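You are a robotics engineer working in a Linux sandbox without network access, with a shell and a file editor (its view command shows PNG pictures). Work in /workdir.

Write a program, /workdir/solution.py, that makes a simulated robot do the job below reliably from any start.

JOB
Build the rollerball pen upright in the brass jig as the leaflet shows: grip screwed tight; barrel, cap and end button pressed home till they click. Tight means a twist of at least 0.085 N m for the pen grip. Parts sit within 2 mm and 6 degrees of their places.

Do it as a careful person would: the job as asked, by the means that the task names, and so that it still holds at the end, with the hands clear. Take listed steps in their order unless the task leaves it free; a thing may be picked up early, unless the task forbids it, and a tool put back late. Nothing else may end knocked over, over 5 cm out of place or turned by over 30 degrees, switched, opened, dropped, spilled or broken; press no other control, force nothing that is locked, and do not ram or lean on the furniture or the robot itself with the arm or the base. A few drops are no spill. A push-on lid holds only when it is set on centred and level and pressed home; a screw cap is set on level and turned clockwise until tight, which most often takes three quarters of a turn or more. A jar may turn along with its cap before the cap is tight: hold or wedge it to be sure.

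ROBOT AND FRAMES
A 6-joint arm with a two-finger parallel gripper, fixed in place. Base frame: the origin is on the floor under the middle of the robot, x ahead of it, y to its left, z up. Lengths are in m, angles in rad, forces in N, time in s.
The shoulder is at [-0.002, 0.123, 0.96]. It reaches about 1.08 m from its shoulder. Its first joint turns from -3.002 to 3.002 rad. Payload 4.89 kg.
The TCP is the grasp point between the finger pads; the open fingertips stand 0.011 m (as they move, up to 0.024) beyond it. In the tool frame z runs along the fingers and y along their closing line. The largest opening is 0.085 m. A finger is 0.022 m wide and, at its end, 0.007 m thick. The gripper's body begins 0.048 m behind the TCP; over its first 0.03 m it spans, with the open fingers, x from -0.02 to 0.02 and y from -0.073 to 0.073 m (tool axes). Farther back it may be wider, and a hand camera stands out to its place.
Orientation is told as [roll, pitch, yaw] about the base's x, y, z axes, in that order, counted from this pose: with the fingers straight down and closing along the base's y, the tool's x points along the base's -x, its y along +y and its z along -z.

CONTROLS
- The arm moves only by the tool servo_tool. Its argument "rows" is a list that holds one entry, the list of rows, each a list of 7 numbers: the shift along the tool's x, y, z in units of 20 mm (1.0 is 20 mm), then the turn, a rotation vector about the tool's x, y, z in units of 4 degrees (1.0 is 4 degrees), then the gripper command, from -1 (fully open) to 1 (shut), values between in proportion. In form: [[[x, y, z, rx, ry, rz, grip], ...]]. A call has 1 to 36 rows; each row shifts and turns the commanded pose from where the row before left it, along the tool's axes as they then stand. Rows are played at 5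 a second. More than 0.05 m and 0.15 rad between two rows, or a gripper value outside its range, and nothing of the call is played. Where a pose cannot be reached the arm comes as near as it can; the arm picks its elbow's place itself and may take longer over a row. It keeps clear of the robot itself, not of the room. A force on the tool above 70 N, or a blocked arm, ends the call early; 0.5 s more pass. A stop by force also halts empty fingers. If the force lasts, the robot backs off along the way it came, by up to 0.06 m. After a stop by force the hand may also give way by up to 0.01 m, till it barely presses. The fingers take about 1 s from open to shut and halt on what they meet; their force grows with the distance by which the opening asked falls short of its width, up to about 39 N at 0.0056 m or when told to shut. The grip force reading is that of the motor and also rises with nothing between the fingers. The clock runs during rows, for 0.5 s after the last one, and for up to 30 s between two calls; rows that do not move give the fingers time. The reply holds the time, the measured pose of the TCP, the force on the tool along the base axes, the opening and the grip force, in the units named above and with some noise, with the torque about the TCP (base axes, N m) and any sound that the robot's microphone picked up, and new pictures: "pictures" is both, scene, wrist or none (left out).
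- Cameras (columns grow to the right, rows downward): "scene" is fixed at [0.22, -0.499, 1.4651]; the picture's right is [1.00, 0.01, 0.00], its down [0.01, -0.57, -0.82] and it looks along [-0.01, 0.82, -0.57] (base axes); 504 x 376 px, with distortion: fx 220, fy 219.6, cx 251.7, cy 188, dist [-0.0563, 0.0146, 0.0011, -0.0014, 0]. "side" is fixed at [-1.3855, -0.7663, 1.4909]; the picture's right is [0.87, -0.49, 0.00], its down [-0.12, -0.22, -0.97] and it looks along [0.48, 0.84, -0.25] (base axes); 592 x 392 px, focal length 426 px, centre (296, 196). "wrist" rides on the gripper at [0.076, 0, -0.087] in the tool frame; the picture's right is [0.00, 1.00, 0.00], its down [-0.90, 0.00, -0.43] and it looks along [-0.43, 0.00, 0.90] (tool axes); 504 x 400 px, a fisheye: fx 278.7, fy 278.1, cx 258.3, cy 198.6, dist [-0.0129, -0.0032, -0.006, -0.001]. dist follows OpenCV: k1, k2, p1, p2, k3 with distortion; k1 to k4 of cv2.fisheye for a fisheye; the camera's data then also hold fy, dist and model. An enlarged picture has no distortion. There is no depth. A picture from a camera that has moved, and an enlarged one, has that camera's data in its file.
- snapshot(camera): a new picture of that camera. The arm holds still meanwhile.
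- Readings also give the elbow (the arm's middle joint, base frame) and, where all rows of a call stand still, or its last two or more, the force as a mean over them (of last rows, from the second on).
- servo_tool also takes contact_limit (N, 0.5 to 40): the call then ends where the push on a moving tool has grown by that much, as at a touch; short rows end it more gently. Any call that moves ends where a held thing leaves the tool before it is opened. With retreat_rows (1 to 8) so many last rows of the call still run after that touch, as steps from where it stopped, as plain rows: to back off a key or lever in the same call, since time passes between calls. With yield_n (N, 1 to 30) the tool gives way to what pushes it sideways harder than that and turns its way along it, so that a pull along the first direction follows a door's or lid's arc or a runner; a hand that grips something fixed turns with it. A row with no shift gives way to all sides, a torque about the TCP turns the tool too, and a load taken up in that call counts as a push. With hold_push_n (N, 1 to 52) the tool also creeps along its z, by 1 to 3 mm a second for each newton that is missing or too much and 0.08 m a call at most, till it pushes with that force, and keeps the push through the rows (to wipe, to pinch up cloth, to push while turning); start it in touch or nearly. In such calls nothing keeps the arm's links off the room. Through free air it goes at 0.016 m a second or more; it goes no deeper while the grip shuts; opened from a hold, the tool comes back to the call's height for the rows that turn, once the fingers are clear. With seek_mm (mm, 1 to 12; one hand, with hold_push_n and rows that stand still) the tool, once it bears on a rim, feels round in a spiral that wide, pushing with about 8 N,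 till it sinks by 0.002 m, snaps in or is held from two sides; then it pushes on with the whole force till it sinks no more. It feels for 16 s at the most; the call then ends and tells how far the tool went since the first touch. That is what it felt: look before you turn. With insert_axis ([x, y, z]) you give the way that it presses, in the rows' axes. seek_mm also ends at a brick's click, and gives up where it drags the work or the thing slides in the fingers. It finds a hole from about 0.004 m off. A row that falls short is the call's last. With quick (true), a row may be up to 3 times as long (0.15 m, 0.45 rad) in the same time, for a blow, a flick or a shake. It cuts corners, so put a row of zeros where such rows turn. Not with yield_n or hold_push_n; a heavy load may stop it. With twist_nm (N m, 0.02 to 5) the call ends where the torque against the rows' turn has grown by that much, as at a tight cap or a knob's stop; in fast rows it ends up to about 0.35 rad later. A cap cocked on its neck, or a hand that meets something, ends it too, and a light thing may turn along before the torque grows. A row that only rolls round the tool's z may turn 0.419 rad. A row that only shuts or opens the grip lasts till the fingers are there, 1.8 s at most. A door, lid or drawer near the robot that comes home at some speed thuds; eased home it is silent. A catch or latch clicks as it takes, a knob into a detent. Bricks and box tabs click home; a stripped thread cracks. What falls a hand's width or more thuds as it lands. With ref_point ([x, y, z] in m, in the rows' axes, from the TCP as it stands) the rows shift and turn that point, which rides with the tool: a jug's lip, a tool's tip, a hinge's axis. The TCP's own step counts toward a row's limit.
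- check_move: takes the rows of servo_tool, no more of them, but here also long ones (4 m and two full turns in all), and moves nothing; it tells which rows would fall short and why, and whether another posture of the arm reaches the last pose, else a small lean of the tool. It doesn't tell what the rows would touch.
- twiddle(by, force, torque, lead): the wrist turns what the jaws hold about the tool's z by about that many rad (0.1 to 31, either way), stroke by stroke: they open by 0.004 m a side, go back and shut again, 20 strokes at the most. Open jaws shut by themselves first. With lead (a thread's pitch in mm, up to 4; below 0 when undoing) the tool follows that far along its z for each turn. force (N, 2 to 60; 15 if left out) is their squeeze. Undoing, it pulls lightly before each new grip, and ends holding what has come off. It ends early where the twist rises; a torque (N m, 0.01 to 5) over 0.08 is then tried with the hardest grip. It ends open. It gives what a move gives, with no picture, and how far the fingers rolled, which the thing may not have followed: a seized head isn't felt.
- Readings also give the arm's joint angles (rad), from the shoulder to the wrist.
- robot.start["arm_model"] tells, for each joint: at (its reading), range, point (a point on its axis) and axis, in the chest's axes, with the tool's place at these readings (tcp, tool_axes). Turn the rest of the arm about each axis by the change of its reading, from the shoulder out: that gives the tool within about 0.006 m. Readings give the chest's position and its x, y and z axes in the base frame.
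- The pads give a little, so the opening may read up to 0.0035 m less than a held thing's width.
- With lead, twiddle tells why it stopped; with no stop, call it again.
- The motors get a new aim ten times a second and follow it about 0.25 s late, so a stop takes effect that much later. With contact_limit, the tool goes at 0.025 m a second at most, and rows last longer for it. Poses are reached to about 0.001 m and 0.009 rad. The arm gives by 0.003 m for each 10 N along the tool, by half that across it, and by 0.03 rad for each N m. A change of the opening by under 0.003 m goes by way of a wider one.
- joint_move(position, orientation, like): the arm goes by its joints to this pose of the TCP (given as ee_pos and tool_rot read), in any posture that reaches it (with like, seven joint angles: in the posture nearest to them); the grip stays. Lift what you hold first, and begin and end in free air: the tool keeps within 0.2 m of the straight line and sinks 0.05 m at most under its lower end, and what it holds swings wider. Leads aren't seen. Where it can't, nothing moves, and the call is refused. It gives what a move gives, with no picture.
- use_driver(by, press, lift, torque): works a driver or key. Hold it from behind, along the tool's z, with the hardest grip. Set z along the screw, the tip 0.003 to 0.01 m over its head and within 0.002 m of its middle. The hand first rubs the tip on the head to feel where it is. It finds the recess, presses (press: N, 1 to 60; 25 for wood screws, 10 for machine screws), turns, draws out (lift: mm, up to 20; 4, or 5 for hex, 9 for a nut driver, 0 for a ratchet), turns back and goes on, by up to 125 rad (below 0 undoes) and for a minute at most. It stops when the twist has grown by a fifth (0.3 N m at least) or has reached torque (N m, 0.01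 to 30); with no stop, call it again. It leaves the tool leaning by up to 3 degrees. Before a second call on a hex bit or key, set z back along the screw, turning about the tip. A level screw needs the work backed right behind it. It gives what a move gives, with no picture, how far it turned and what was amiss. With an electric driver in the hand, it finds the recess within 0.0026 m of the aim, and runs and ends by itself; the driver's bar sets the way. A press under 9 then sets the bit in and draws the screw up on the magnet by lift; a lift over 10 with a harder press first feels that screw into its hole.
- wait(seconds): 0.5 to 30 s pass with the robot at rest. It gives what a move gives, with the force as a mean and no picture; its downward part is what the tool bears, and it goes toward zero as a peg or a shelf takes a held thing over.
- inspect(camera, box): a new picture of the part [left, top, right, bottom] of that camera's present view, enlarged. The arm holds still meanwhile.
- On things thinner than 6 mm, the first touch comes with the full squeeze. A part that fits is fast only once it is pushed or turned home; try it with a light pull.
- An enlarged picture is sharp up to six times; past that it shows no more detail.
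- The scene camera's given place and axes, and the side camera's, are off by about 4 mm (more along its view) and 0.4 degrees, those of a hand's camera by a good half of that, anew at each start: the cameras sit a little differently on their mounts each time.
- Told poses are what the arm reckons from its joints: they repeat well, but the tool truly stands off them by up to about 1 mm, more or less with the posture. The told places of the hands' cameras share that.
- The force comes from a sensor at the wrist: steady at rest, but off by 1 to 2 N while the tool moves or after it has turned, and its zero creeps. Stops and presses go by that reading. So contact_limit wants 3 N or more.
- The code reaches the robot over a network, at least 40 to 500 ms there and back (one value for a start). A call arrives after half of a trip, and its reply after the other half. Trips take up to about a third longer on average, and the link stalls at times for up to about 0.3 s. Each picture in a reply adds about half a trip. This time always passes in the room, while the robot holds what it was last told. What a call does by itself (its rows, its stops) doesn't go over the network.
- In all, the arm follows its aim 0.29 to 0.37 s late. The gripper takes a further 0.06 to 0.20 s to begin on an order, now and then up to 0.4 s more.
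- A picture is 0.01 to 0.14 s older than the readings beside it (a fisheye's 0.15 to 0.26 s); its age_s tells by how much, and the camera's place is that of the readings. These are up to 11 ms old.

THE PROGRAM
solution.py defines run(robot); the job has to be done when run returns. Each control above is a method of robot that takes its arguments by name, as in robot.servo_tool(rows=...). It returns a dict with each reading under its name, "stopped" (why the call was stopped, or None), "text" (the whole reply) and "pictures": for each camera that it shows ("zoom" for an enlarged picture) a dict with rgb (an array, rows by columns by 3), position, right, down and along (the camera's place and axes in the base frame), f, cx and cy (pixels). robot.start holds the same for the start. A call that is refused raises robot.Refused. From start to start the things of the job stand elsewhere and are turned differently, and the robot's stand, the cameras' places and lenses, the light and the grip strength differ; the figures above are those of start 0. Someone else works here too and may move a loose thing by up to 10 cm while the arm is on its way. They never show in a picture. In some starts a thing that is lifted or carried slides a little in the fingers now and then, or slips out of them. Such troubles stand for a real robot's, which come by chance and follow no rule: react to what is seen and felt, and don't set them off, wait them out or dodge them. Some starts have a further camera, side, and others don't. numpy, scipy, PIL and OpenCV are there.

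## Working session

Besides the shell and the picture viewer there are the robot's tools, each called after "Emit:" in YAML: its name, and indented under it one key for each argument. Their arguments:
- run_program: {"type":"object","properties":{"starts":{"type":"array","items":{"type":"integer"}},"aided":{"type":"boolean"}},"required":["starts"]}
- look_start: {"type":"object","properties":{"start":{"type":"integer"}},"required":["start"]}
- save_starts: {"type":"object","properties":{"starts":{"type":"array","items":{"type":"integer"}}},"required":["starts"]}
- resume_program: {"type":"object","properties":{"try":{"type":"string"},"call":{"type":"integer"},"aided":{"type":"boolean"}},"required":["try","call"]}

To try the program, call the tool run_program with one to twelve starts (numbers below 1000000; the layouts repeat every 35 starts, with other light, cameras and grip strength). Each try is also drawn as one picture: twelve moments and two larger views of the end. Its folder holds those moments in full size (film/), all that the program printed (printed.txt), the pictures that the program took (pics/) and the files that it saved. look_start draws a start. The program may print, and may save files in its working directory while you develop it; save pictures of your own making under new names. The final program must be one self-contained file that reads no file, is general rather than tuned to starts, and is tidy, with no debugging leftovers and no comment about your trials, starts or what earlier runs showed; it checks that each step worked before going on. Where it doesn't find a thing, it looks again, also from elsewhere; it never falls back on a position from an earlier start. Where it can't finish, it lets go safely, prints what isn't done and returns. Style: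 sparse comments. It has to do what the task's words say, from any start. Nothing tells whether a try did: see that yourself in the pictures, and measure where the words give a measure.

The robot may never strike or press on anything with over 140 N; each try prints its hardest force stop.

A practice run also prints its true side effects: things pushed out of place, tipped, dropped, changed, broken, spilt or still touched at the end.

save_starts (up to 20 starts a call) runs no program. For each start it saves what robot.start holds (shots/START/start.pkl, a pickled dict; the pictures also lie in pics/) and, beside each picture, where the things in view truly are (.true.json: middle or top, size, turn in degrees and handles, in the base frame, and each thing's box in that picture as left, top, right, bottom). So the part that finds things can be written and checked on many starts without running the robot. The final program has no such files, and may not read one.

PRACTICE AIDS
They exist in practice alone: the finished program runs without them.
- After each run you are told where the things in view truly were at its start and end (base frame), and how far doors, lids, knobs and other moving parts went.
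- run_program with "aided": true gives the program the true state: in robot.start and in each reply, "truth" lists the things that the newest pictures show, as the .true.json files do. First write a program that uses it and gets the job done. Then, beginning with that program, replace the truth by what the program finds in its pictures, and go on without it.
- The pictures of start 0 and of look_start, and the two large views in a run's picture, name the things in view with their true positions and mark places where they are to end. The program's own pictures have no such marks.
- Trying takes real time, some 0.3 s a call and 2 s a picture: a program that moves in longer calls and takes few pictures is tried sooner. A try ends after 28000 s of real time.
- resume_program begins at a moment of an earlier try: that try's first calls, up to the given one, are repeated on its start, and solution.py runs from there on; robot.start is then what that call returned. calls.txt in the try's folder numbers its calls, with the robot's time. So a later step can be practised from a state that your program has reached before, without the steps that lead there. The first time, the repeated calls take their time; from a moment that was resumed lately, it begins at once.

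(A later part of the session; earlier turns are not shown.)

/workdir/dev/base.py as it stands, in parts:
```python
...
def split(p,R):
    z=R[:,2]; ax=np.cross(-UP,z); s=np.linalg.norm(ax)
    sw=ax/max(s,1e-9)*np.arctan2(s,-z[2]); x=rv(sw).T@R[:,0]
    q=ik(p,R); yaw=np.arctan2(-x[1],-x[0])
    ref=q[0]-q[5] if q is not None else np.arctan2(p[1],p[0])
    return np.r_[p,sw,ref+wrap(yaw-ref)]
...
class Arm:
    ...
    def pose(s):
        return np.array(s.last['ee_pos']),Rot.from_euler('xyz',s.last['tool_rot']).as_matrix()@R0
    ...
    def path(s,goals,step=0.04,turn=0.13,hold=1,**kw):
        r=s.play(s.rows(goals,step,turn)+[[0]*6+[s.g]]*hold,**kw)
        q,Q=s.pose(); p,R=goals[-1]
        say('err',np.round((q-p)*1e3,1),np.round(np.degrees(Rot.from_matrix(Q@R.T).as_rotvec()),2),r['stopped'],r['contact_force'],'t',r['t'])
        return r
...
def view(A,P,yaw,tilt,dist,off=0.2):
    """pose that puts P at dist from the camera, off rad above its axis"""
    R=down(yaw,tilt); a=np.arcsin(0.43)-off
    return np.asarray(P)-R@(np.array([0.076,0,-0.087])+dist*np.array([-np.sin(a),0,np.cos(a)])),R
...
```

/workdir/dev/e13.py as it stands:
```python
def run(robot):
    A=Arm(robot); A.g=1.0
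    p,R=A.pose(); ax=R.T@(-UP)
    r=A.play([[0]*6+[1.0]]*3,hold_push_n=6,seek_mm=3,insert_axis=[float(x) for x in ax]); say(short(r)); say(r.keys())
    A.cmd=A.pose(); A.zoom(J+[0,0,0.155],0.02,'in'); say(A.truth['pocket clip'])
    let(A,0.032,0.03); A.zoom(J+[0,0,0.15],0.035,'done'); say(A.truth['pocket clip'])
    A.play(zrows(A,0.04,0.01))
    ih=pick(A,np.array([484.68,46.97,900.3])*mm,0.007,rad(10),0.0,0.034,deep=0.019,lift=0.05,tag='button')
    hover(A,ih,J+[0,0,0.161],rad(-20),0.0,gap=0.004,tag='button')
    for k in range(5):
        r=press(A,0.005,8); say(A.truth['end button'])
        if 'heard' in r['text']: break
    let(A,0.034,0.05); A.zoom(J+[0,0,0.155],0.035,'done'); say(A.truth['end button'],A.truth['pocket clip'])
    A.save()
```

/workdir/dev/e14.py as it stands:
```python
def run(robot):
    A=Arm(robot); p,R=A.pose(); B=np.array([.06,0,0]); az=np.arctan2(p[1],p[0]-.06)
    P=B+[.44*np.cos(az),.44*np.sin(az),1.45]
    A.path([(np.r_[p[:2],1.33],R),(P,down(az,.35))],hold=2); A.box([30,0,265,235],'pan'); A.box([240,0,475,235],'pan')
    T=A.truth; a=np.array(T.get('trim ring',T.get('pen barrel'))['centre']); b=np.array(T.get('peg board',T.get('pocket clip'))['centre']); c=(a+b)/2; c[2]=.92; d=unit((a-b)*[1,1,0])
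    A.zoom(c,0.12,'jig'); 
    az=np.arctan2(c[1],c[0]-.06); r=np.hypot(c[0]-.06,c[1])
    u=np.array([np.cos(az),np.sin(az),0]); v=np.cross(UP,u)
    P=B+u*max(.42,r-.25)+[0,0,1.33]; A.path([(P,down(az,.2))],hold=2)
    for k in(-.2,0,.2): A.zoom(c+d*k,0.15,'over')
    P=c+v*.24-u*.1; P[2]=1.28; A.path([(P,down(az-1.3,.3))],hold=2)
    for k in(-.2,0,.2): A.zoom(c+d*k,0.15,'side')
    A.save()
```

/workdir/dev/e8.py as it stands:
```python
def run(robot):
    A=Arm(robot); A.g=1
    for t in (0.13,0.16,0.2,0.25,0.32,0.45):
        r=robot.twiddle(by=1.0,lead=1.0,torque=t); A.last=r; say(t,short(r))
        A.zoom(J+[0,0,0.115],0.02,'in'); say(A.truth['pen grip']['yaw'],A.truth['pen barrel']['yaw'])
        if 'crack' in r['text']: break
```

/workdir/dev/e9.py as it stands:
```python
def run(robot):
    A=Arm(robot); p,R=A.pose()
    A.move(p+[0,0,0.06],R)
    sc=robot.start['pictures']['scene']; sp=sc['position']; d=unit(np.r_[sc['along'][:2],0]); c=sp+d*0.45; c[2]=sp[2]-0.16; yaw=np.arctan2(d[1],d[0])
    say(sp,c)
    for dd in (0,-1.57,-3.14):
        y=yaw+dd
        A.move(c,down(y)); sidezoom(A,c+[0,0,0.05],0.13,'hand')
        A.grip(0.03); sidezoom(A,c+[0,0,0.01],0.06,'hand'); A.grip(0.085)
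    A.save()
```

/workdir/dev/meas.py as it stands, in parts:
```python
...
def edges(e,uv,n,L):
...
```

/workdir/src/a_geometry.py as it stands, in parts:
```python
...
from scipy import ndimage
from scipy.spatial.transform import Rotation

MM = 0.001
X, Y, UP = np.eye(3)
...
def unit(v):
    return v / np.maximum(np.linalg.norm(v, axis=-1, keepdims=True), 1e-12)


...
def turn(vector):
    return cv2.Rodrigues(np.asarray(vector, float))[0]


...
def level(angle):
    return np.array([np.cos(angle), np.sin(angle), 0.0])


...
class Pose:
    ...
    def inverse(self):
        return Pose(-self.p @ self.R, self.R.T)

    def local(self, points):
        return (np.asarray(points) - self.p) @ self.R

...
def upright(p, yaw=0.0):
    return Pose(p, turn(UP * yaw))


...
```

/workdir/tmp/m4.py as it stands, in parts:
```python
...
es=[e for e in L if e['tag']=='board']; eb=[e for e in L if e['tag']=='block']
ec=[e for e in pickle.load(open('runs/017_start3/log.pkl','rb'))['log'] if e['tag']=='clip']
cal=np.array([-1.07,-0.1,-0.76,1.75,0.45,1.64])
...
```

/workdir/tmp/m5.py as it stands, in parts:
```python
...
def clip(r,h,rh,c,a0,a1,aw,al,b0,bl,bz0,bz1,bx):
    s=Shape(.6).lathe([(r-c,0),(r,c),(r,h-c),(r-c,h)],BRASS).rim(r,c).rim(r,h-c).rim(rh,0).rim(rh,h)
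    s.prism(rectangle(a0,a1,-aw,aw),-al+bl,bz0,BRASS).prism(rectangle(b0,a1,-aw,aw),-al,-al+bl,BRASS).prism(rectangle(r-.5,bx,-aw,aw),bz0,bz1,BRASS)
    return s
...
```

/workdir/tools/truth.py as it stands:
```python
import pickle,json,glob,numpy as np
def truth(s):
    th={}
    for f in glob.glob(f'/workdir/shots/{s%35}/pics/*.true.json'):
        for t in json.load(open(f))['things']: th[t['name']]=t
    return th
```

View /workdir/tmp/m.png

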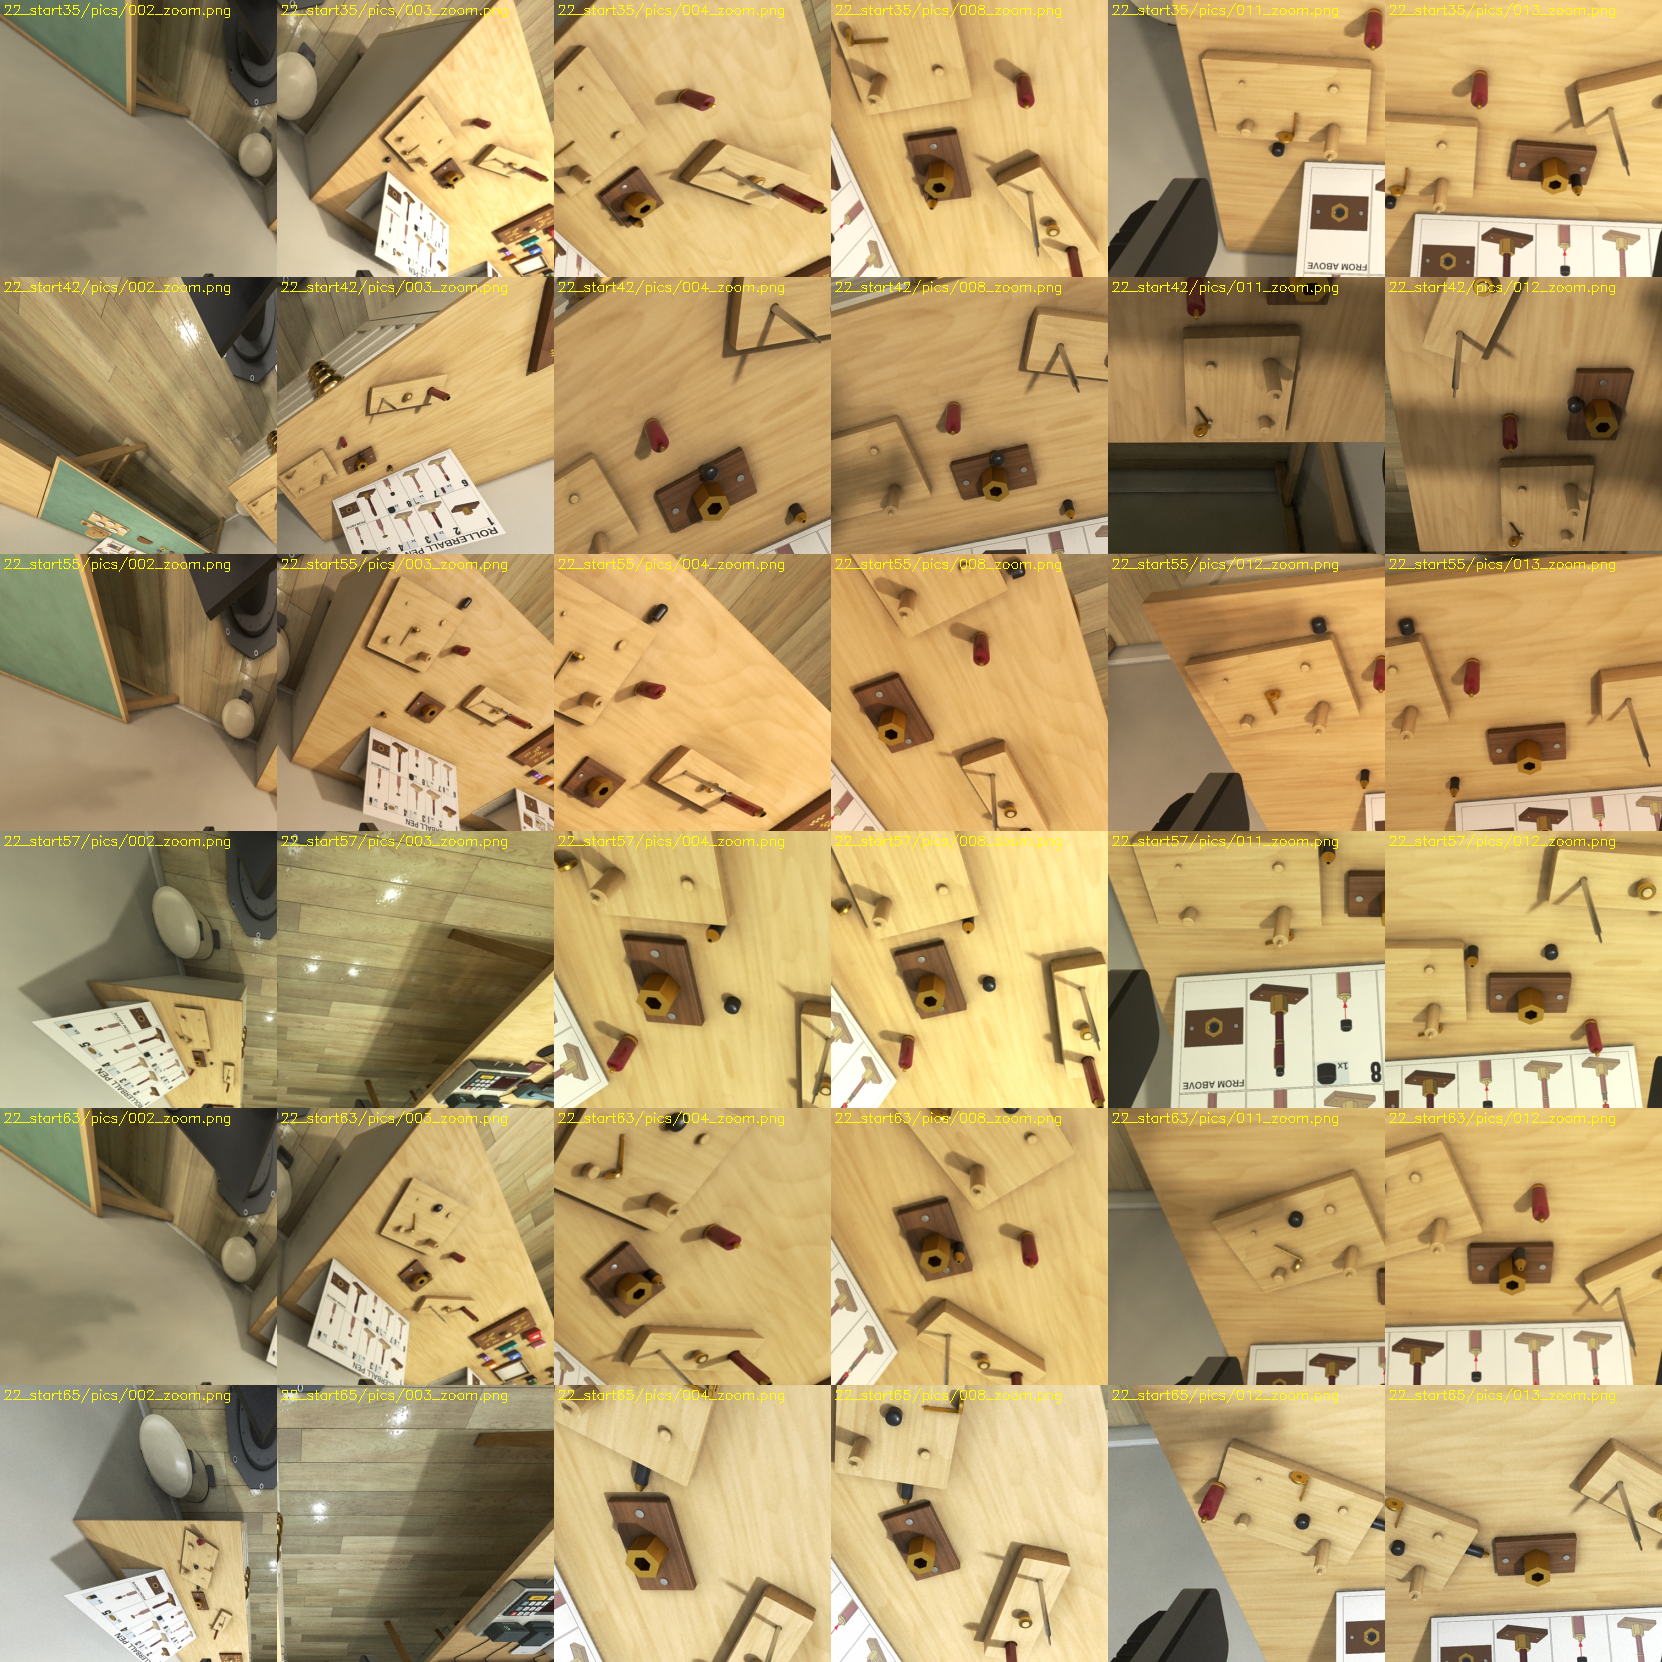

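```bash
cd /workdir; cat > src/b_shapes.py <<'EOF'


# ---------------------------------------------------------------- shapes (given in mm)

WOOD, BRASS, RED, BLACK, WALNUT, WHITE, STEEL, BLUE = range(8)


def hexagon(across_flats):
    return across_flats / np.sqrt(3) * np.array([level(a)[:2] for a in np.radians(30 + 60 * np.arange(6))])


def rectangle(x0, x1, y0, y1):
    return np.array([[x0, y0], [x1, y0], [x1, y1], [x0, y1]], float)


def ring_of(count):
    a = 2 * np.pi * np.arange(count) / count
    return np.c_[np.cos(a), np.sin(a), np.zeros(count)]


def midpoints(count):
    return (np.arange(max(1, int(count))) + 0.5) / max(1, int(count))


def table(count, *columns):
    return np.column_stack([np.broadcast_to(c, (count, np.shape(c)[-1] if np.ndim(c) else 1)) for c in columns])


class Shape:
    """A rigid thing: the edges and skin that a camera sees, and the room that it takes."""

    def __init__(self, pitch=1.0):
        self.pitch = pitch
        self.edges = np.zeros((0, 10))   # point, tangent, outward, colour
        self.flanks = np.zeros((0, 7))   # centre of a circle, radius, radial and axial normal, colour
        self.skin = np.zeros((0, 8))     # point, normal, area, colour
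        self.bulk = np.zeros((0, 7))     # middle, half sizes, rounding
        self.pieces = []                 # corners, bounding planes and colour of each convex piece

    def edge(self, a, b, outward, colour):
        k = midpoints(np.linalg.norm(b - a) / self.pitch + 1)[:, None]
        self.edges = np.r_[self.edges, table(len(k), (a + k * (b - a)) * MM, unit(b - a), outward, colour)]

    def cover(self, points, normals, area, colour):
        share = area * MM ** 2 / len(points)
        self.skin = np.r_[self.skin, table(len(points), points * MM, normals, share, colour)]

    def patch(self, a, b, c, colour):
        """Skin on the parallelogram with the corner a and its neighbours b and c."""
        s, t = (midpoints(np.linalg.norm(q - a) / self.pitch / 3 + 1) for q in (b, c))
        normal = np.cross(b - a, c - a)
        self.cover(np.array([a + i * (b - a) + j * (c - a) for i in s for j in t]),
                   unit(normal), np.linalg.norm(normal), colour)

    def piece(self, corners, colour):
        planes = np.unique(ConvexHull(corners * MM).equations.round(7), axis=0)
        self.pieces.append((corners * MM, planes, colour))

    def prism(self, corners, z0, z1, colour, hole=None):
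        low, high = (np.c_[corners, np.full(len(corners), z)] for z in (z0, z1))
        self.piece(np.r_[low, high], colour)
        middle, half = (low + high).mean(0) / 2, np.ptp(np.r_[low, high], axis=0) / 2
        size = [*half, 0] if len(corners) == 4 else [0, 0, half[2], half[1]]
        self.bulk = np.r_[self.bulk, [np.r_[middle, size] * MM]]
        outward = unit(np.cross(np.roll(low, -1, 0) - low, UP))
        for i, j in zip(range(len(low)), np.roll(range(len(low)), -1)):
            self.patch(low[i], low[j], high[i], colour)
            self.edge(low[i], low[j], outward[i] - UP, colour)
            self.edge(high[i], high[j], outward[i] + UP, colour)
            self.edge(low[j], high[j], outward[i] + outward[j], colour)
            if hole:
                a, b = (high[k] * [hole, hole, 1] for k in (i, j))
                self.edge(a, b, UP - outward[i], colour)
                self.patch(a, (high[i] + a + b - a) / 2 + (high[i] - a) / 2 - (b - a) / 2, b, colour)
        if len(corners) == 4:
            self.patch(high[0], high[1], high[3], colour)
            self.patch(low[0], low[3], low[1], colour)
        return self

    def lathe(self, colour, *profile, at=(0, 0)):
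        """A turned piece; the profile's points (radius, height) run outwards, up and inwards."""
        at, profile = np.r_[at, 0], np.array(profile, float)
        normals = unit(np.diff(profile, axis=0))[:, ::-1] * [1, -1]
        for (r0, z0), (r1, z1), (nr, nz) in zip(profile, profile[1:], normals):
            length = np.hypot(r1 - r0, z1 - z0)
            steps = midpoints(length / self.pitch / 3 + 1)
            for k in steps:
                r = r0 + k * (r1 - r0)
                c = ring_of(max(8, int(2 * r / self.pitch)))
                self.cover(at + r * c + UP * (z0 + k * (z1 - z0)), nr * c + nz * UP,
                           2 * np.pi * r * length / len(steps), colour)
            if z1 > z0:
                k = midpoints(length / self.pitch + 1)[:, None]
                circles = np.c_[at + UP * (z0 + k * (z1 - z0)), r0 + k * (r1 - r0)] * MM
                self.flanks = np.r_[self.flanks, table(len(k), circles, [nr, nz], colour)]
                self.bulk = np.r_[self.bulk, [np.r_[at + UP * (z0 + z1) / 2, 0, 0, (z1 - z0) / 2, max(r0, r1)] * MM]]
                self.piece(at + np.r_[r0 * ring_of(16) + UP * z0, r1 * ring_of(16) + UP * z1], colour)
        before = np.r_[[normals[0][::-1] * [1, -1]], normals]
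        after = np.r_[normals, [normals[-1][::-1] * [-1, 1]]]
        for (r, z), a, b in zip(profile, before, after):
            if r > 1 and a @ b < 0.8:
                c = ring_of(int(2 * np.pi * r / self.pitch) + 6)
                rim = table(len(c), (at + r * c + UP * z) * MM, np.cross(UP, c), (a + b)[0] * c + (a + b)[1] * UP, colour)
                self.edges = np.r_[self.edges, rim]
        return self

    def hides(self, eye, points):
        """Which of the points lie behind this shape, seen from the eye (all in its own frame)."""
        hidden = np.zeros(len(points), bool)
        for _, planes, _ in self.pieces:
            room = -planes[:, 3] - 0.1 * MM - planes[:, :3] @ eye
            rate = (points - eye) @ planes[:, :3].T
            t = room / np.where(np.abs(rate) < 1e-12, 1e-12, rate)
            hidden |= np.where(rate < 0, t, 0).max(1) < np.where(rate < 0, 1, t).min(1).clip(max=1)
        return hidden

    def outline(self, eye):
        """The visible edge points, the outward direction across each edge, and the colour within."""
        points, colours = self.edges[:, :3], self.edges[:, 9]
        across = unit(np.cross(self.edges[:, 3:6], points - eye))
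        across *= np.where(np.sum(across * self.edges[:, 6:9], 1) < 0, -1, 1)[:, None]
        centres, (r, nr, nz, colour) = self.flanks[:, :3], self.flanks[:, 3:].T
        to_eye = eye - centres
        cos = (nr * r - nz * to_eye[:, 2]) / (nr * np.hypot(to_eye[:, 0], to_eye[:, 1]) + 1e-12)
        seen = np.abs(cos) < 0.98
        for side in (-1, 1):
            a = np.arctan2(to_eye[:, 1], to_eye[:, 0]) + side * np.arccos(cos.clip(-1, 1))
            radial = np.c_[np.cos(a), np.sin(a), 0 * a]
            points = np.r_[points, (centres + r[:, None] * radial)[seen]]
            across = np.r_[across, (nr[:, None] * radial + nz[:, None] * UP)[seen]]
            colours = np.r_[colours, colour[seen]]
        seen = ~self.hides(eye, points)
        return points[seen], across[seen], colours[seen].astype(int)
EOF
python3 - <<'EOF'
import re
s=open('/workdir/src/b_shapes.py').read()
s=s.replace("self.patch(a, (high[i] + a + b - a) / 2 + (high[i] - a) / 2 - (b - a) / 2, b, colour)","self.patch(a, high[i], b, colour)")
open('/workdir/src/b_shapes.py','w').write(s)
s=open('/workdir/src/a_geometry.py').read()
s=s.replace("from scipy.spatial.transform import Rotation","from scipy.spatial import ConvexHull\nfrom scipy.spatial.transform import Rotation").rstrip()+"\n"
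open('/workdir/src/a_geometry.py','w').write(s)
EOF
git -C /workdir status >/dev/null 2>&1 || echo nogit
python3 - <<'EOF'
import pickle,cv2,numpy as np
ims=[]
for f,tags in (('runs/007_start3',('button','grip','ring')),('runs/020_start3',('done',))):
    for e in pickle.load(open(f+'/log.pkl','rb'))['log']:
        if e['tag'] in tags: ims.append(e['pic']['rgb'][...,::-1])
M=np.zeros((2*378,4*378,3),np.uint8)
for k,i in enumerate(ims[:8]): M[k//4*378:k//4*378+378,k%4*378:k%4*378+378]=cv2.resize(i,(378,378))
cv2.imwrite('tmp/m.png',M)
EOF
```

```text
nogit
```

View /workdir/tmp/m.png

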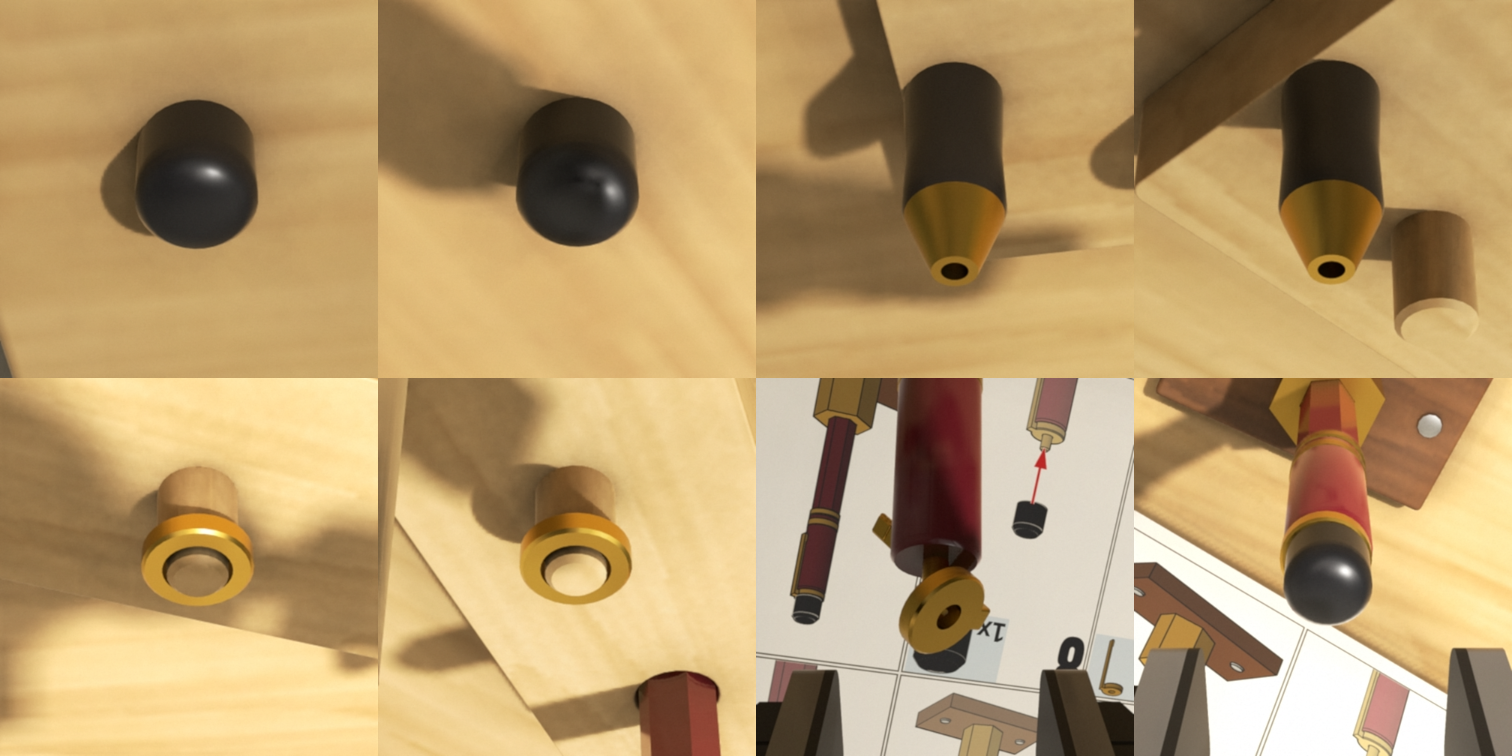

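```bash
cd /workdir; cat > src/c_models.py <<'EOF'


def make_jig(pitch):
    shape = Shape(pitch).prism(rectangle(-50, 50, -30, 30), 0, 12, WALNUT)
    shape.skin = shape.skin[np.hypot(shape.skin[:, 0], shape.skin[:, 1]) > 17 * MM]
    return shape.prism(hexagon(30), 12, 44, BRASS, hole=14.35 / 30)


def make_block(pitch):
    shape = Shape(pitch).prism(rectangle(-90, 90, -30, 30), 0, 20, WOOD)
    return shape.lathe(WOOD, (7, 20), (7, 38), (5, 38), (5, 42.5), (0, 42.5))


def make_board(pitch):
    shape = Shape(pitch).prism(rectangle(-90, 90, -60, 60), 0, 18, WOOD)
    for at, r, top in (((50, -32), 2.5, 23), ((-50, -32), 4.8, 24), ((50, 32), 6.1, 35)):
        shape.lathe(WOOD, (r, 18), (r, top), (0, top), at=at)
    return shape.lathe(WOOD, (7.7, 18), (7.7, 60), (2.3, 60), (2.3, 69), (0, 69), at=(-50, 32))


def make_barrel(pitch):
    shape = Shape(pitch).prism(hexagon(14), 0, 88, RED)
    return shape.lathe(BRASS, (5.1, 88), (5.1, 97.7), (3.55, 98))


def make_refill(pitch):
    shape = Shape(pitch).lathe(BLUE, (0, 0), (3, 0), (3, 6))
    return shape.lathe(STEEL, (3, 6), (3, 108), (1.2, 111), (1.2, 120.2), (0.4, 123))


def make_ring(pitch):
    return Shape(pitch).lathe(BRASS, (5.5, 0), (8.7, 0), (8.7, 3.8), (5.5, 4))


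def make_grip(pitch):
    shape = Shape(pitch).lathe(BLACK, (5.3, 0), (6.85, 0), (6.5, 10), (6.62, 21))
    return shape.lathe(BRASS, (6.62, 21), (3, 30), (1.7, 30))


def make_cap(pitch):
    shape = Shape(pitch).lathe(RED, (7.2, 0), (8.7, 0), (8.7, 1.3)).lathe(BRASS, (8.8, 1.3), (8.8, 5))
    return shape.lathe(RED, (8.7, 5), (8.7, 45.7), (2.45, 46)).lathe(BRASS, (2.45, 46), (2.45, 56.7), (0, 57))


def make_clip(pitch):
    shape = Shape(pitch).lathe(BRASS, (2.8, 0), (8.7, 0.1), (8.7, 3.9), (2.8, 4))
    return shape.prism(rectangle(9.8, 10.9, -2.45, 2.45), -34, 3.5, BRASS)


def make_button(pitch):
    return Shape(pitch).lathe(BLACK, (2.6, 0), (7.95, 0), (7.95, 10.6), (7.1, 12.4), (4.5, 13.6), (0, 14))
EOF
cat > dev/off.py <<'EOF'
# offline helpers
import sys,os,glob,pickle,time; sys.path.insert(0,'/workdir/tools')
for f in sorted(glob.glob('/workdir/src/*.py')): exec(compile(open(f).read(),f,'exec'))
from truth import truth
np.set_printoptions(precision=2,suppress=True,linewidth=160)
def data(run): return pickle.load(open(f'/workdir/runs/{run}/log.pkl','rb'))
STARTS=[35,36,37,39,42,47,55,57,59,61,63,65]
def alltruth(s,D):
    T=truth(s); T.update(D['truth']); return T
def montage(ims,out='/workdir/tmp/m.png',cols=4,size=378):
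    M=np.zeros(((len(ims)+cols-1)//cols*size,cols*size,3),np.uint8)
    for k,i in enumerate(ims):
        if i.ndim==2: i=np.dstack([i]*3)
        s=size/max(i.shape[:2]); i=cv2.resize(np.clip(i,0,255).astype(np.uint8),None,fx=s,fy=s,interpolation=cv2.INTER_AREA if s<1 else cv2.INTER_LINEAR)[:size,:size]
        M[k//cols*size:k//cols*size+i.shape[0],k%cols*size:k%cols*size+i.shape[1]]=i[...,::-1]
    cv2.imwrite(out,M)
EOF
cat > tmp/c1.py <<'EOF'
exec(open('dev/off.py').read())
for s in STARTS:
    D=data(f'022_start{s}'); e=[e for e in D['log'] if e['tag']=='over'][1]; im=e['pic']['rgb'].reshape(-1,3).astype(float)
    l=im.sum(1); q=np.percentile(l,[40,80]); m=np.median(im[(l>q[0])&(l<q[1])],0); c=np.log(m+10)
    e=[e for e in D['log'] if e['tag']=='side'][1]; im=e['pic']['rgb'].reshape(-1,3).astype(float)
    l=im.sum(1); q=np.percentile(l,[40,70]); m2=np.median(im[(l>q[0])&(l<q[1])],0); c2=np.log(m2+10)
    print(s,m,round(c[0]-c[1],2),round(c[1]-c[2],2),m2,round(c2[0]-c2[1],2),round(c2[1]-c2[2],2))
EOF
python3 tmp/c1.py
```

```text
35 [235. 199. 129.] 0.16 0.41 [233. 195. 123.] 0.17 0.43
36 [199. 167. 112.] 0.17 0.37 [186. 154. 101.] 0.18 0.39
37 [255. 232. 161.] 0.09 0.35 [205. 175. 114.] 0.15 0.4
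39 [204. 183. 126.] 0.1 0.35 [191. 170. 116.] 0.11 0.36
42 [195. 156. 100.] 0.21 0.41 [167. 131.  83.] 0.23 0.42
47 [216. 183. 126.] 0.16 0.35 [233. 196. 131.] 0.17 0.38
55 [226. 179. 107.] 0.22 0.48 [211. 165.  96.] 0.23 0.5
57 [254. 227. 143.] 0.11 0.44 [226. 198. 122.] 0.13 0.45
59 [226. 198. 140.] 0.13 0.33 [207. 176. 114.] 0.15 0.41
61 [192. 169. 110.] 0.12 0.4 [201. 176. 112.] 0.13 0.42
63 [223. 190. 117.] 0.15 0.45 [223. 187. 113.] 0.17 0.47
65 [239. 217. 165.] 0.09 0.26 [220. 196. 139.] 0.11 0.32
```

```bash
cd /workdir; cat > tmp/c2.py <<'EOF'
exec(open('dev/off.py').read())
import collections
S=collections.defaultdict(list)
def feat(rgb,gain):
    x=cv2.GaussianBlur(rgb.astype(np.float32),(0,0),0.8)*gain
    x*=210/np.percentile(x[::4,::4,0],85); c=np.log(x+10)
    return np.dstack([c[...,0]-np.log(220),c[...,0]-c[...,1],c[...,1]-c[...,2]])
def samp(e,F,P,name,cal=np.zeros(6)):
    z=e['pic']; R=e['R']; C=R@turn(cal[3:]*1e-3)@R.T@np.c_[z['right'],z['down'],z['along']]; q=(P-z['position']-R@cal[:3]*MM)@C
    uv=(q[:,:2]/q[:,2:]*z['f']+[z['cx'],z['cy']]).round().astype(int); H,W=F.shape[:2]
    ok=(uv>=0).all(1)&(uv<[W,H]).all(1); S[name].append(F[uv[ok,1],uv[ok,0]])
def gainof(e):
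    im=e['pic']['rgb'].reshape(-1,3).astype(float); l=im.sum(1); q=np.percentile(l,[40,70]); return np.array([205,175,115])/np.median(im[(l>q[0])&(l<q[1])],0)
rng=np.random.default_rng(0)
for s in STARTS:
    D=data(f'022_start{s}'); T=alltruth(s,D); g=gainof([e for e in D['log'] if e['tag']=='side'][1])
    for e in D['log']:
        if e['tag']=='pan': continue
        F=feat(e['pic']['rgb'],g)
        for n,k,z0,z1,r in (('pen cap','red',-18,10,4),('pen barrel','red',-25,25,3),('end button','black',-2,2,3),('pen grip','black',-10,-2,2)):
            if n in T and T[n]['tilt']==0: samp(e,F,T[n]['centre']+np.c_[rng.uniform(-r,r,(30,2)),rng.uniform(z0,z1,30)]*MM,k)
        if 'peg board' in T: samp(e,F,upright([*T['peg board']['centre'][:2],.918],np.radians(T['peg board']['yaw']))(np.c_[rng.uniform(-.1,.1,400),rng.uniform(-.08,.08,400),np.zeros(400)]),'wood')
cal=np.array([-1.07,-0.1,-0.76,1.75,0.45,1.64]); D=data('007_start3'); g=gainof([e for e in D['log'] if e['tag']=='block'][0])
def shp(run,tags,sh,pose,names):
    for e in data(run)['log']:
        if e['tag'] in tags:
            F=feat(e['pic']['rgb'],g); eye=pose.local(e['pic']['position']); k=sh.skin; k=k[(unit(eye-k[:,:3])*k[:,3:6]).sum(1)>.2]; k=k[~sh.hides(eye,k[:,:3])]
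            for c,n in names.items(): samp(e,F,pose(k[k[:,7]==c,:3]),n,cal)
J=upright([.62493,.28726,.9004],np.radians(-134.92))
shp('007_start3',['jig'],make_jig(1),J,{BRASS:'brass',WALNUT:'walnut'})
C=np.array([[.41,.12,.9],[.83,.36,-.42],[-.37,.93,.04]]); shp('017_start3',['clip'],make_clip(.3),Pose([.46842,.26439,.92618],C),{BRASS:'brass'})
shp('007_start3',['button'],make_button(.4),upright([.48468,.04697,.9003]),{BLACK:'black2'})
shp('007_start3',['cap'],make_cap(.6),upright([.61713,.25515,.9122]),{RED:'red2'})
shp('007_start3',['refill','block'],make_refill(.5),upright([.6712,.4248,.9063]),{STEEL:'steel'})
shp('007_start3',['board'],Shape(.5).lathe(WOOD,(6.7,18),(6.7,60)),upright([.4829,.2855,.9]),{WOOD:'peg'})
col=dict(wood=(200,200,200),red=(255,0,0),red2=(255,120,120),black=(90,90,255),black2=(0,255,255),brass=(255,220,0),walnut=(170,90,30),steel=(0,255,0),peg=(255,0,255))
ims=[np.zeros((560,560,3),np.uint8) for _ in range(3)]
rg=[(-2.6,.4),(-.3,1.3),(-.4,1.6)]
for n in col:
    f=np.concatenate(S[n]); print(n,len(f),np.percentile(f,10,0),np.median(f,0),np.percentile(f,90,0))
    f=f[rng.permutation(len(f))[:(8000 if n=='wood' else 1000)]]
    for im,(i,j) in zip(ims,((1,2),(0,1),(0,2))):
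        for p in f: cv2.circle(im,(int((p[i]-rg[i][0])/(rg[i][1]-rg[i][0])*560),560-int((p[j]-rg[j][0])/(rg[j][1]-rg[j][0])*560)),1,col[n],-1)
for im,(i,j) in zip(ims,((1,2),(0,1),(0,2))):
    for v in np.arange(-2.4,1.6,.4):
        cv2.putText(im,'%.1f'%v,(int((v-rg[i][0])/(rg[i][1]-rg[i][0])*560)-12,555),0,.4,(255,255,255)); cv2.putText(im,'%.1f'%v,(2,565-int((v-rg[j][0])/(rg[j][1]-rg[j][0])*560)),0,.4,(255,255,255))
montage(ims,cols=3,size=560)
EOF
python3 tmp/c2.py
```

```text
wood 16648 [-0.44  0.13  0.35] [-0.08  0.16  0.4 ] [-0.01  0.22  0.44]
red 1971 [-0.9   0.51 -0.02] [-0.71  0.67  0.22] [-0.5   0.93  0.3 ]
red2 652 [-1.18  0.41 -0.02] [-0.69  0.72  0.18] [-0.39  1.01  0.49]
black 2440 [-1.55  0.    0.02] [-1.31  0.12  0.23] [-0.45  0.39  1.06]
black2 606 [-1.55  0.04  0.06] [-1.31  0.14  0.2 ] [-0.9   0.2   0.36]
brass 3431 [-0.73  0.25  0.72] [-0.35  0.38  0.95] [-0.17  0.45  1.17]
walnut 2285 [-1.04  0.3   0.25] [-0.58  0.35  0.35] [-0.41  0.39  0.42]
steel 905 [-0.73  0.14  0.3 ] [-0.4   0.21  0.38] [-0.21  0.22  0.41]
peg 580 [-0.8   0.22  0.46] [-0.5   0.3   0.51] [-0.14  0.33  0.56]
```

View /workdir/tmp/m.png

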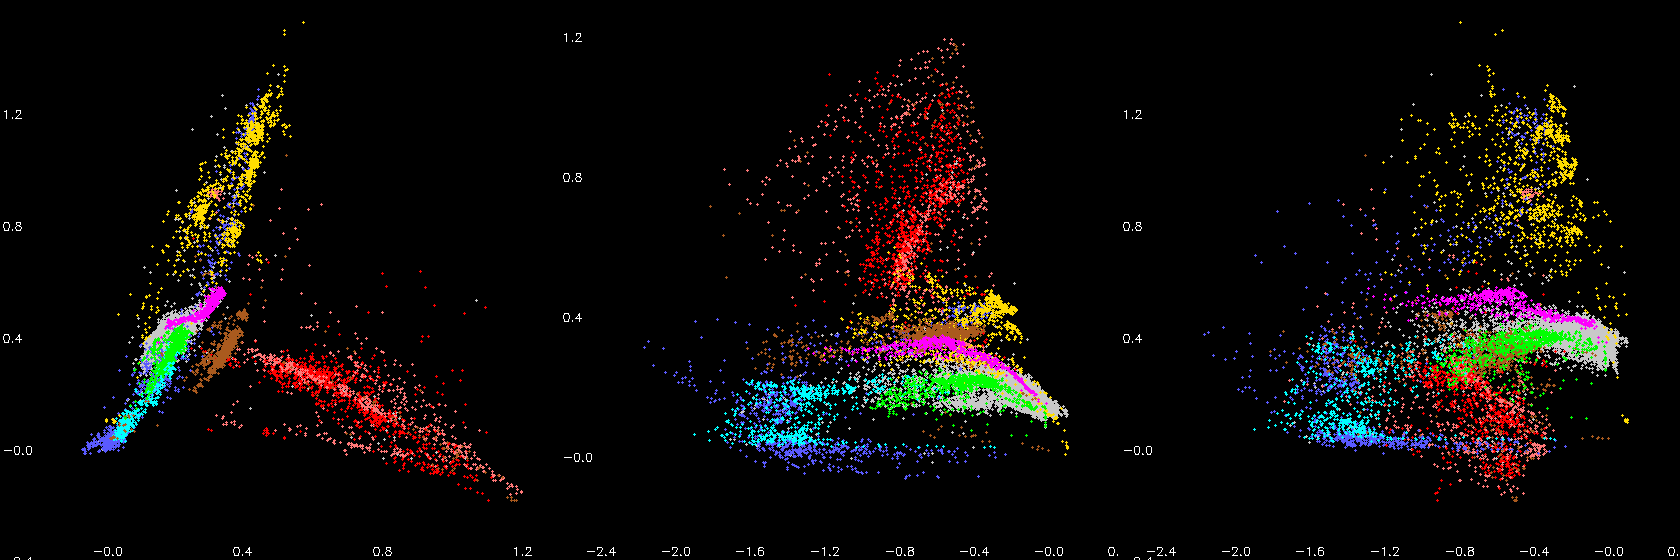

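```bash
cd /workdir
cat > src/d_vision.py <<'EOF'


# ---------------------------------------------------------------- seeing

WOOD_RGB = np.array([205.0, 175.0, 115.0])
ROUNDS = (1.0, 0.7, 0.5, 0.35, 0.25, 0.15)


class Eye:
    """The wrist camera: its told mount, the error of that mount, and its colour cast."""

    def __init__(self, picture, hand):
        self.centre, self.focal = np.array([picture["cx"], picture["cy"]]), picture["f"]
        self.size = np.array(picture["rgb"].shape[1::-1])
        self.mount = hand.inverse() @ camera_pose(picture)
        self.error = np.zeros(6)
        self.gain = np.ones(3)

    def box(self, hand, point, radius):
        """The part of the fisheye picture that shows a ball about the point."""
        q = (hand @ self.mount).local(point)
        middle = self.centre + self.focal * np.arctan2(np.hypot(q[0], q[1]), q[2]) * unit(q[:2])
        half = np.clip(self.focal * radius / np.linalg.norm(q), self.size[0] / 12, self.size[1] / 2)
        middle = middle.clip(half, self.size - half)
        return [*(middle - half), *(middle + half)]

    def balance(self, view):
        """Takes the colour cast from a view that shows mostly the table."""
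        pixels = view.rgb.reshape(-1, 3)
        warm = pixels[(pixels[:, 0] > 1.15 * pixels[:, 2]) & (pixels[:, 0] < 245)]
        low, high = np.percentile(warm.sum(1), [40, 80])
        self.gain = WOOD_RGB / np.median(warm[(warm.sum(1) >= low) & (warm.sum(1) <= high)], 0)


def camera_pose(picture):
    u, _, v = np.linalg.svd(np.c_[picture["right"], picture["down"], picture["along"]])
    return Pose(picture["position"], u @ v)


class View:
    """An enlarged picture, with the evidence (-1 to 1) that each pixel gives for each colour."""

    def __init__(self, picture, hand, opening, eye):
        self.hand, self.opening, self.eye = hand, opening, eye
        self.mount = hand.inverse() @ camera_pose(picture)
        self.focal, self.centre = picture["f"], np.array([picture["cx"], picture["cy"]])
        self.rgb = cv2.GaussianBlur(picture["rgb"].astype(np.float32), (0, 0), 0.8)
        self.size = np.array(self.rgb.shape[1::-1])
        self.classify()

    def classify(self):
        rgb = self.rgb * self.eye.gain.astype(np.float32)
        self.logs = np.log(rgb * (210 / max(np.percentile(rgb[::4, ::4, 0], 85), 60.0)) + 10).astype(np.float32)
        r, g, b = cv2.split(self.logs)
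        light, red, yellow = r - np.log(220), r - g, g - b
        margins = np.empty((8, *r.shape), np.float32)
        margins[BRASS] = (yellow - 0.8 * red - 0.40) / 0.08
        margins[RED] = (red - yellow - 0.16) / 0.08
        margins[WALNUT] = np.minimum((red - 0.55 * yellow - 0.085) / 0.04, -margins[RED])
        dark = np.maximum((-1.1 - light) / 0.15, np.minimum((-0.35 - light) / 0.1, (0.3 - red - yellow) / 0.1))
        margins[BLACK] = np.minimum(np.minimum(dark, (0.29 - red) / 0.05), (0.52 - yellow) / 0.08)
        margins[WHITE] = np.minimum((light + 0.7) / 0.1, (0.34 - red - yellow) / 0.1)
        margins[BLUE] = (-0.25 - red - yellow) / 0.15
        margins[WOOD] = -np.max(margins[[BRASS, RED, WALNUT, BLACK, WHITE]], 0)
        shade = cv2.morphologyEx(light, cv2.MORPH_BLACKHAT, np.ones((81, 81), np.uint8))
        margins[STEEL] = np.minimum((shade - 0.12) / 0.1, -np.max(margins[[BRASS, RED]], 0))
        self.evidence = margins.clip(-1, 1)

    @property
    def camera(self):
        return self.hand @ Pose(self.mount.p + self.eye.error[:3], turn(self.eye.error[3:]) @ self.mount.R)

    def project(self, points):
        q = self.camera.local(points)
        return q[..., :2] / q[..., 2:].clip(min=0.01) * self.focal + self.centre

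    def ray(self, pixel):
        return unit(self.camera.R @ np.r_[(pixel - self.centre) / self.focal, 1])

    def holds(self, pixels, border=0):
        return np.all((pixels >= border) & (pixels <= self.size - 1 - border), -1)

    def scale(self, point):
        """Pixels to a metre at the point."""
        return self.focal / np.linalg.norm(point - self.camera.p)

    def sample(self, maps, colours, pixels):
        u, v = np.moveaxis(pixels.round().clip(0, self.size - 1).astype(int), -1, 0)
        return maps[colours, v, u] * self.holds(pixels)

    def hidden(self, points, others):
        mask = np.zeros(len(points), bool)
        for shape, pose in [(hand_shape(self.opening), self.hand), *others]:
            mask |= shape.hides(pose.local(self.camera.p), pose.local(points))
        return mask

    def unexplained(self, others):
        """The evidence, without what the fingers and the other known things account for."""
        maps = self.evidence.copy()
        for shape, pose in [(hand_shape(self.opening), self.hand), *others]:
            for corners, _, colour in shape.pieces:
                if self.camera.local(pose(corners))[:, 2].min() > 0.02:
                    hull = cv2.convexHull(self.project(pose(corners)).round().astype(np.int32))
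                    mask = np.zeros(maps.shape[1:], np.uint8)
                    cv2.fillConvexPoly(mask, hull, 1)
                    cv2.polylines(mask, [hull], True, 1, 5)
                    for layer in maps if colour == WHITE else maps[colour:colour + 1]:
                        layer[mask > 0] = layer[mask > 0].clip(max=0)
        return maps

    def flat(self, image, grid, height):
        """The image as it would lie on a level grid (a pose and a size in cells) at that height."""
        frame, cell, size = grid
        camera = self.camera
        plane = camera.R.T @ np.c_[frame.R[:, :2] * cell, np.r_[frame.p[:2], height] - camera.p]
        lens = np.array([[self.focal, 0, self.centre[0]], [0, self.focal, self.centre[1]], [0, 0, 1]])
        return cv2.warpPerspective(image, lens @ plane, size, flags=cv2.INTER_LINEAR | cv2.WARP_INVERSE_MAP)

    def edge_offsets(self, pixels, normals, colours, width):
        """For each outline point: how far along its normal the likeliest edge lies, and its weight."""
        steps = np.arange(-int(2.5 * width) - 4, int(2.5 * width) + 5)
        lines = (pixels[:, None] + steps[:, None] * normals[:, None]).astype(np.float32)
        along = (normals[:, None, ::-1] * [1.5, -1.5]).astype(np.float32)
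        profile = sum(cv2.remap(self.logs, lines + k * along, None, cv2.INTER_LINEAR,
                                borderMode=cv2.BORDER_REPLICATE) for k in (-1, 0, 1)) / 3
        change = profile[:, 2:] - profile[:, :-2]
        grey = change.mean(2)
        strength = (grey ** 2 + 6 * np.sum((change - grey[..., None]) ** 2, 2))[:, 1:-1]
        slope = np.linalg.norm(np.exp(profile[:, 2:]) - np.exp(profile[:, :-2]), axis=2)
        a, b, c = slope[:, :-2], slope[:, 1:-1], slope[:, 2:]
        offsets = steps[2:-2] + (0.5 * (a - c) / np.minimum(a - 2 * b + c, -1e-6)).clip(-0.5, 0.5)
        inside = self.sample(self.evidence, colours[:, None], lines[:, :-4])
        faint = np.where(np.isin(colours, (WOOD, STEEL)), 0.05, 0.12)[:, None]
        weights = (b > a) * (b >= c) * strength / (strength + faint ** 2) * (0.6 + 0.4 * inside)
        weights = weights * np.exp(-0.5 * (offsets / width) ** 2)
        best = np.arange(len(pixels)), weights.argmax(1)
        return offsets[best], weights[best]
EOF
cat > tmp/c3.py <<'EOF'
exec(open('dev/off.py').read())
exec(open('dev/offv.py').read())
ims=[]
pal=np.array([[90,90,70],[255,220,0],[255,0,0],[0,0,0],[170,80,30],[255,255,255],[0,255,0],[0,0,255]])
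for s,k in ((42,7),(55,7),(65,4),(57,4),(37,7),(35,1)):
    V=views(f'022_start{s}'); v=V[k]; e=v.evidence.copy(); e[STEEL]*=.3
    ims+=[v.rgb,pal[e.argmax(0)]*(.5+.5*e.max(0).clip(0,1))[...,None]]
montage(ims,size=400)
EOF
cat > dev/offv.py <<'EOF'
def views(run,balance=('side',1),error=None):
    D=data(run); e=D['log'][0]; w=D['wrist']
    eye=Eye(w,Pose()); eye.mount=Pose(D['cp'],D['cR'])
    if error is not None: eye.error=np.array(error)*1e-3
    V=[]
    for e in D['log']:
        if e['pic'].get('model')=='fisheye': continue
        v=View(e['pic'],Pose(e['p'],e['R']),e['w'],eye); v.tag=e['tag']; V.append(v)
    if balance:
        eye.balance([v for v in V if v.tag==balance[0]][balance[1]])
        for v in V: v.classify()
    return V
def draw(v,items,col=(0,255,255),crop=None):
    im=v.rgb.clip(0,255).astype(np.uint8).copy(); k=1.0; o=np.zeros(2)
    if crop is not None:
        c=v.project(crop[0]); h=crop[1]*v.scale(crop[0]); k=200/h; o=c-h
        im=cv2.warpAffine(im,np.array([[k,0,-o[0]*k],[0,k,-o[1]*k]]),(400,400))
    for sh,pose in items:
        P=sh.outline(pose.local(v.camera.p))[0]
        for u in (v.project(pose(P))-o)*k:
            if abs(u).max()<2000: cv2.circle(im,(int(u[0]*16),int(u[1]*16)),10,col,-1,cv2.LINE_AA,4)
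    return im
EOF
python3 tmp/c3.py
```

```text
(no output)
```

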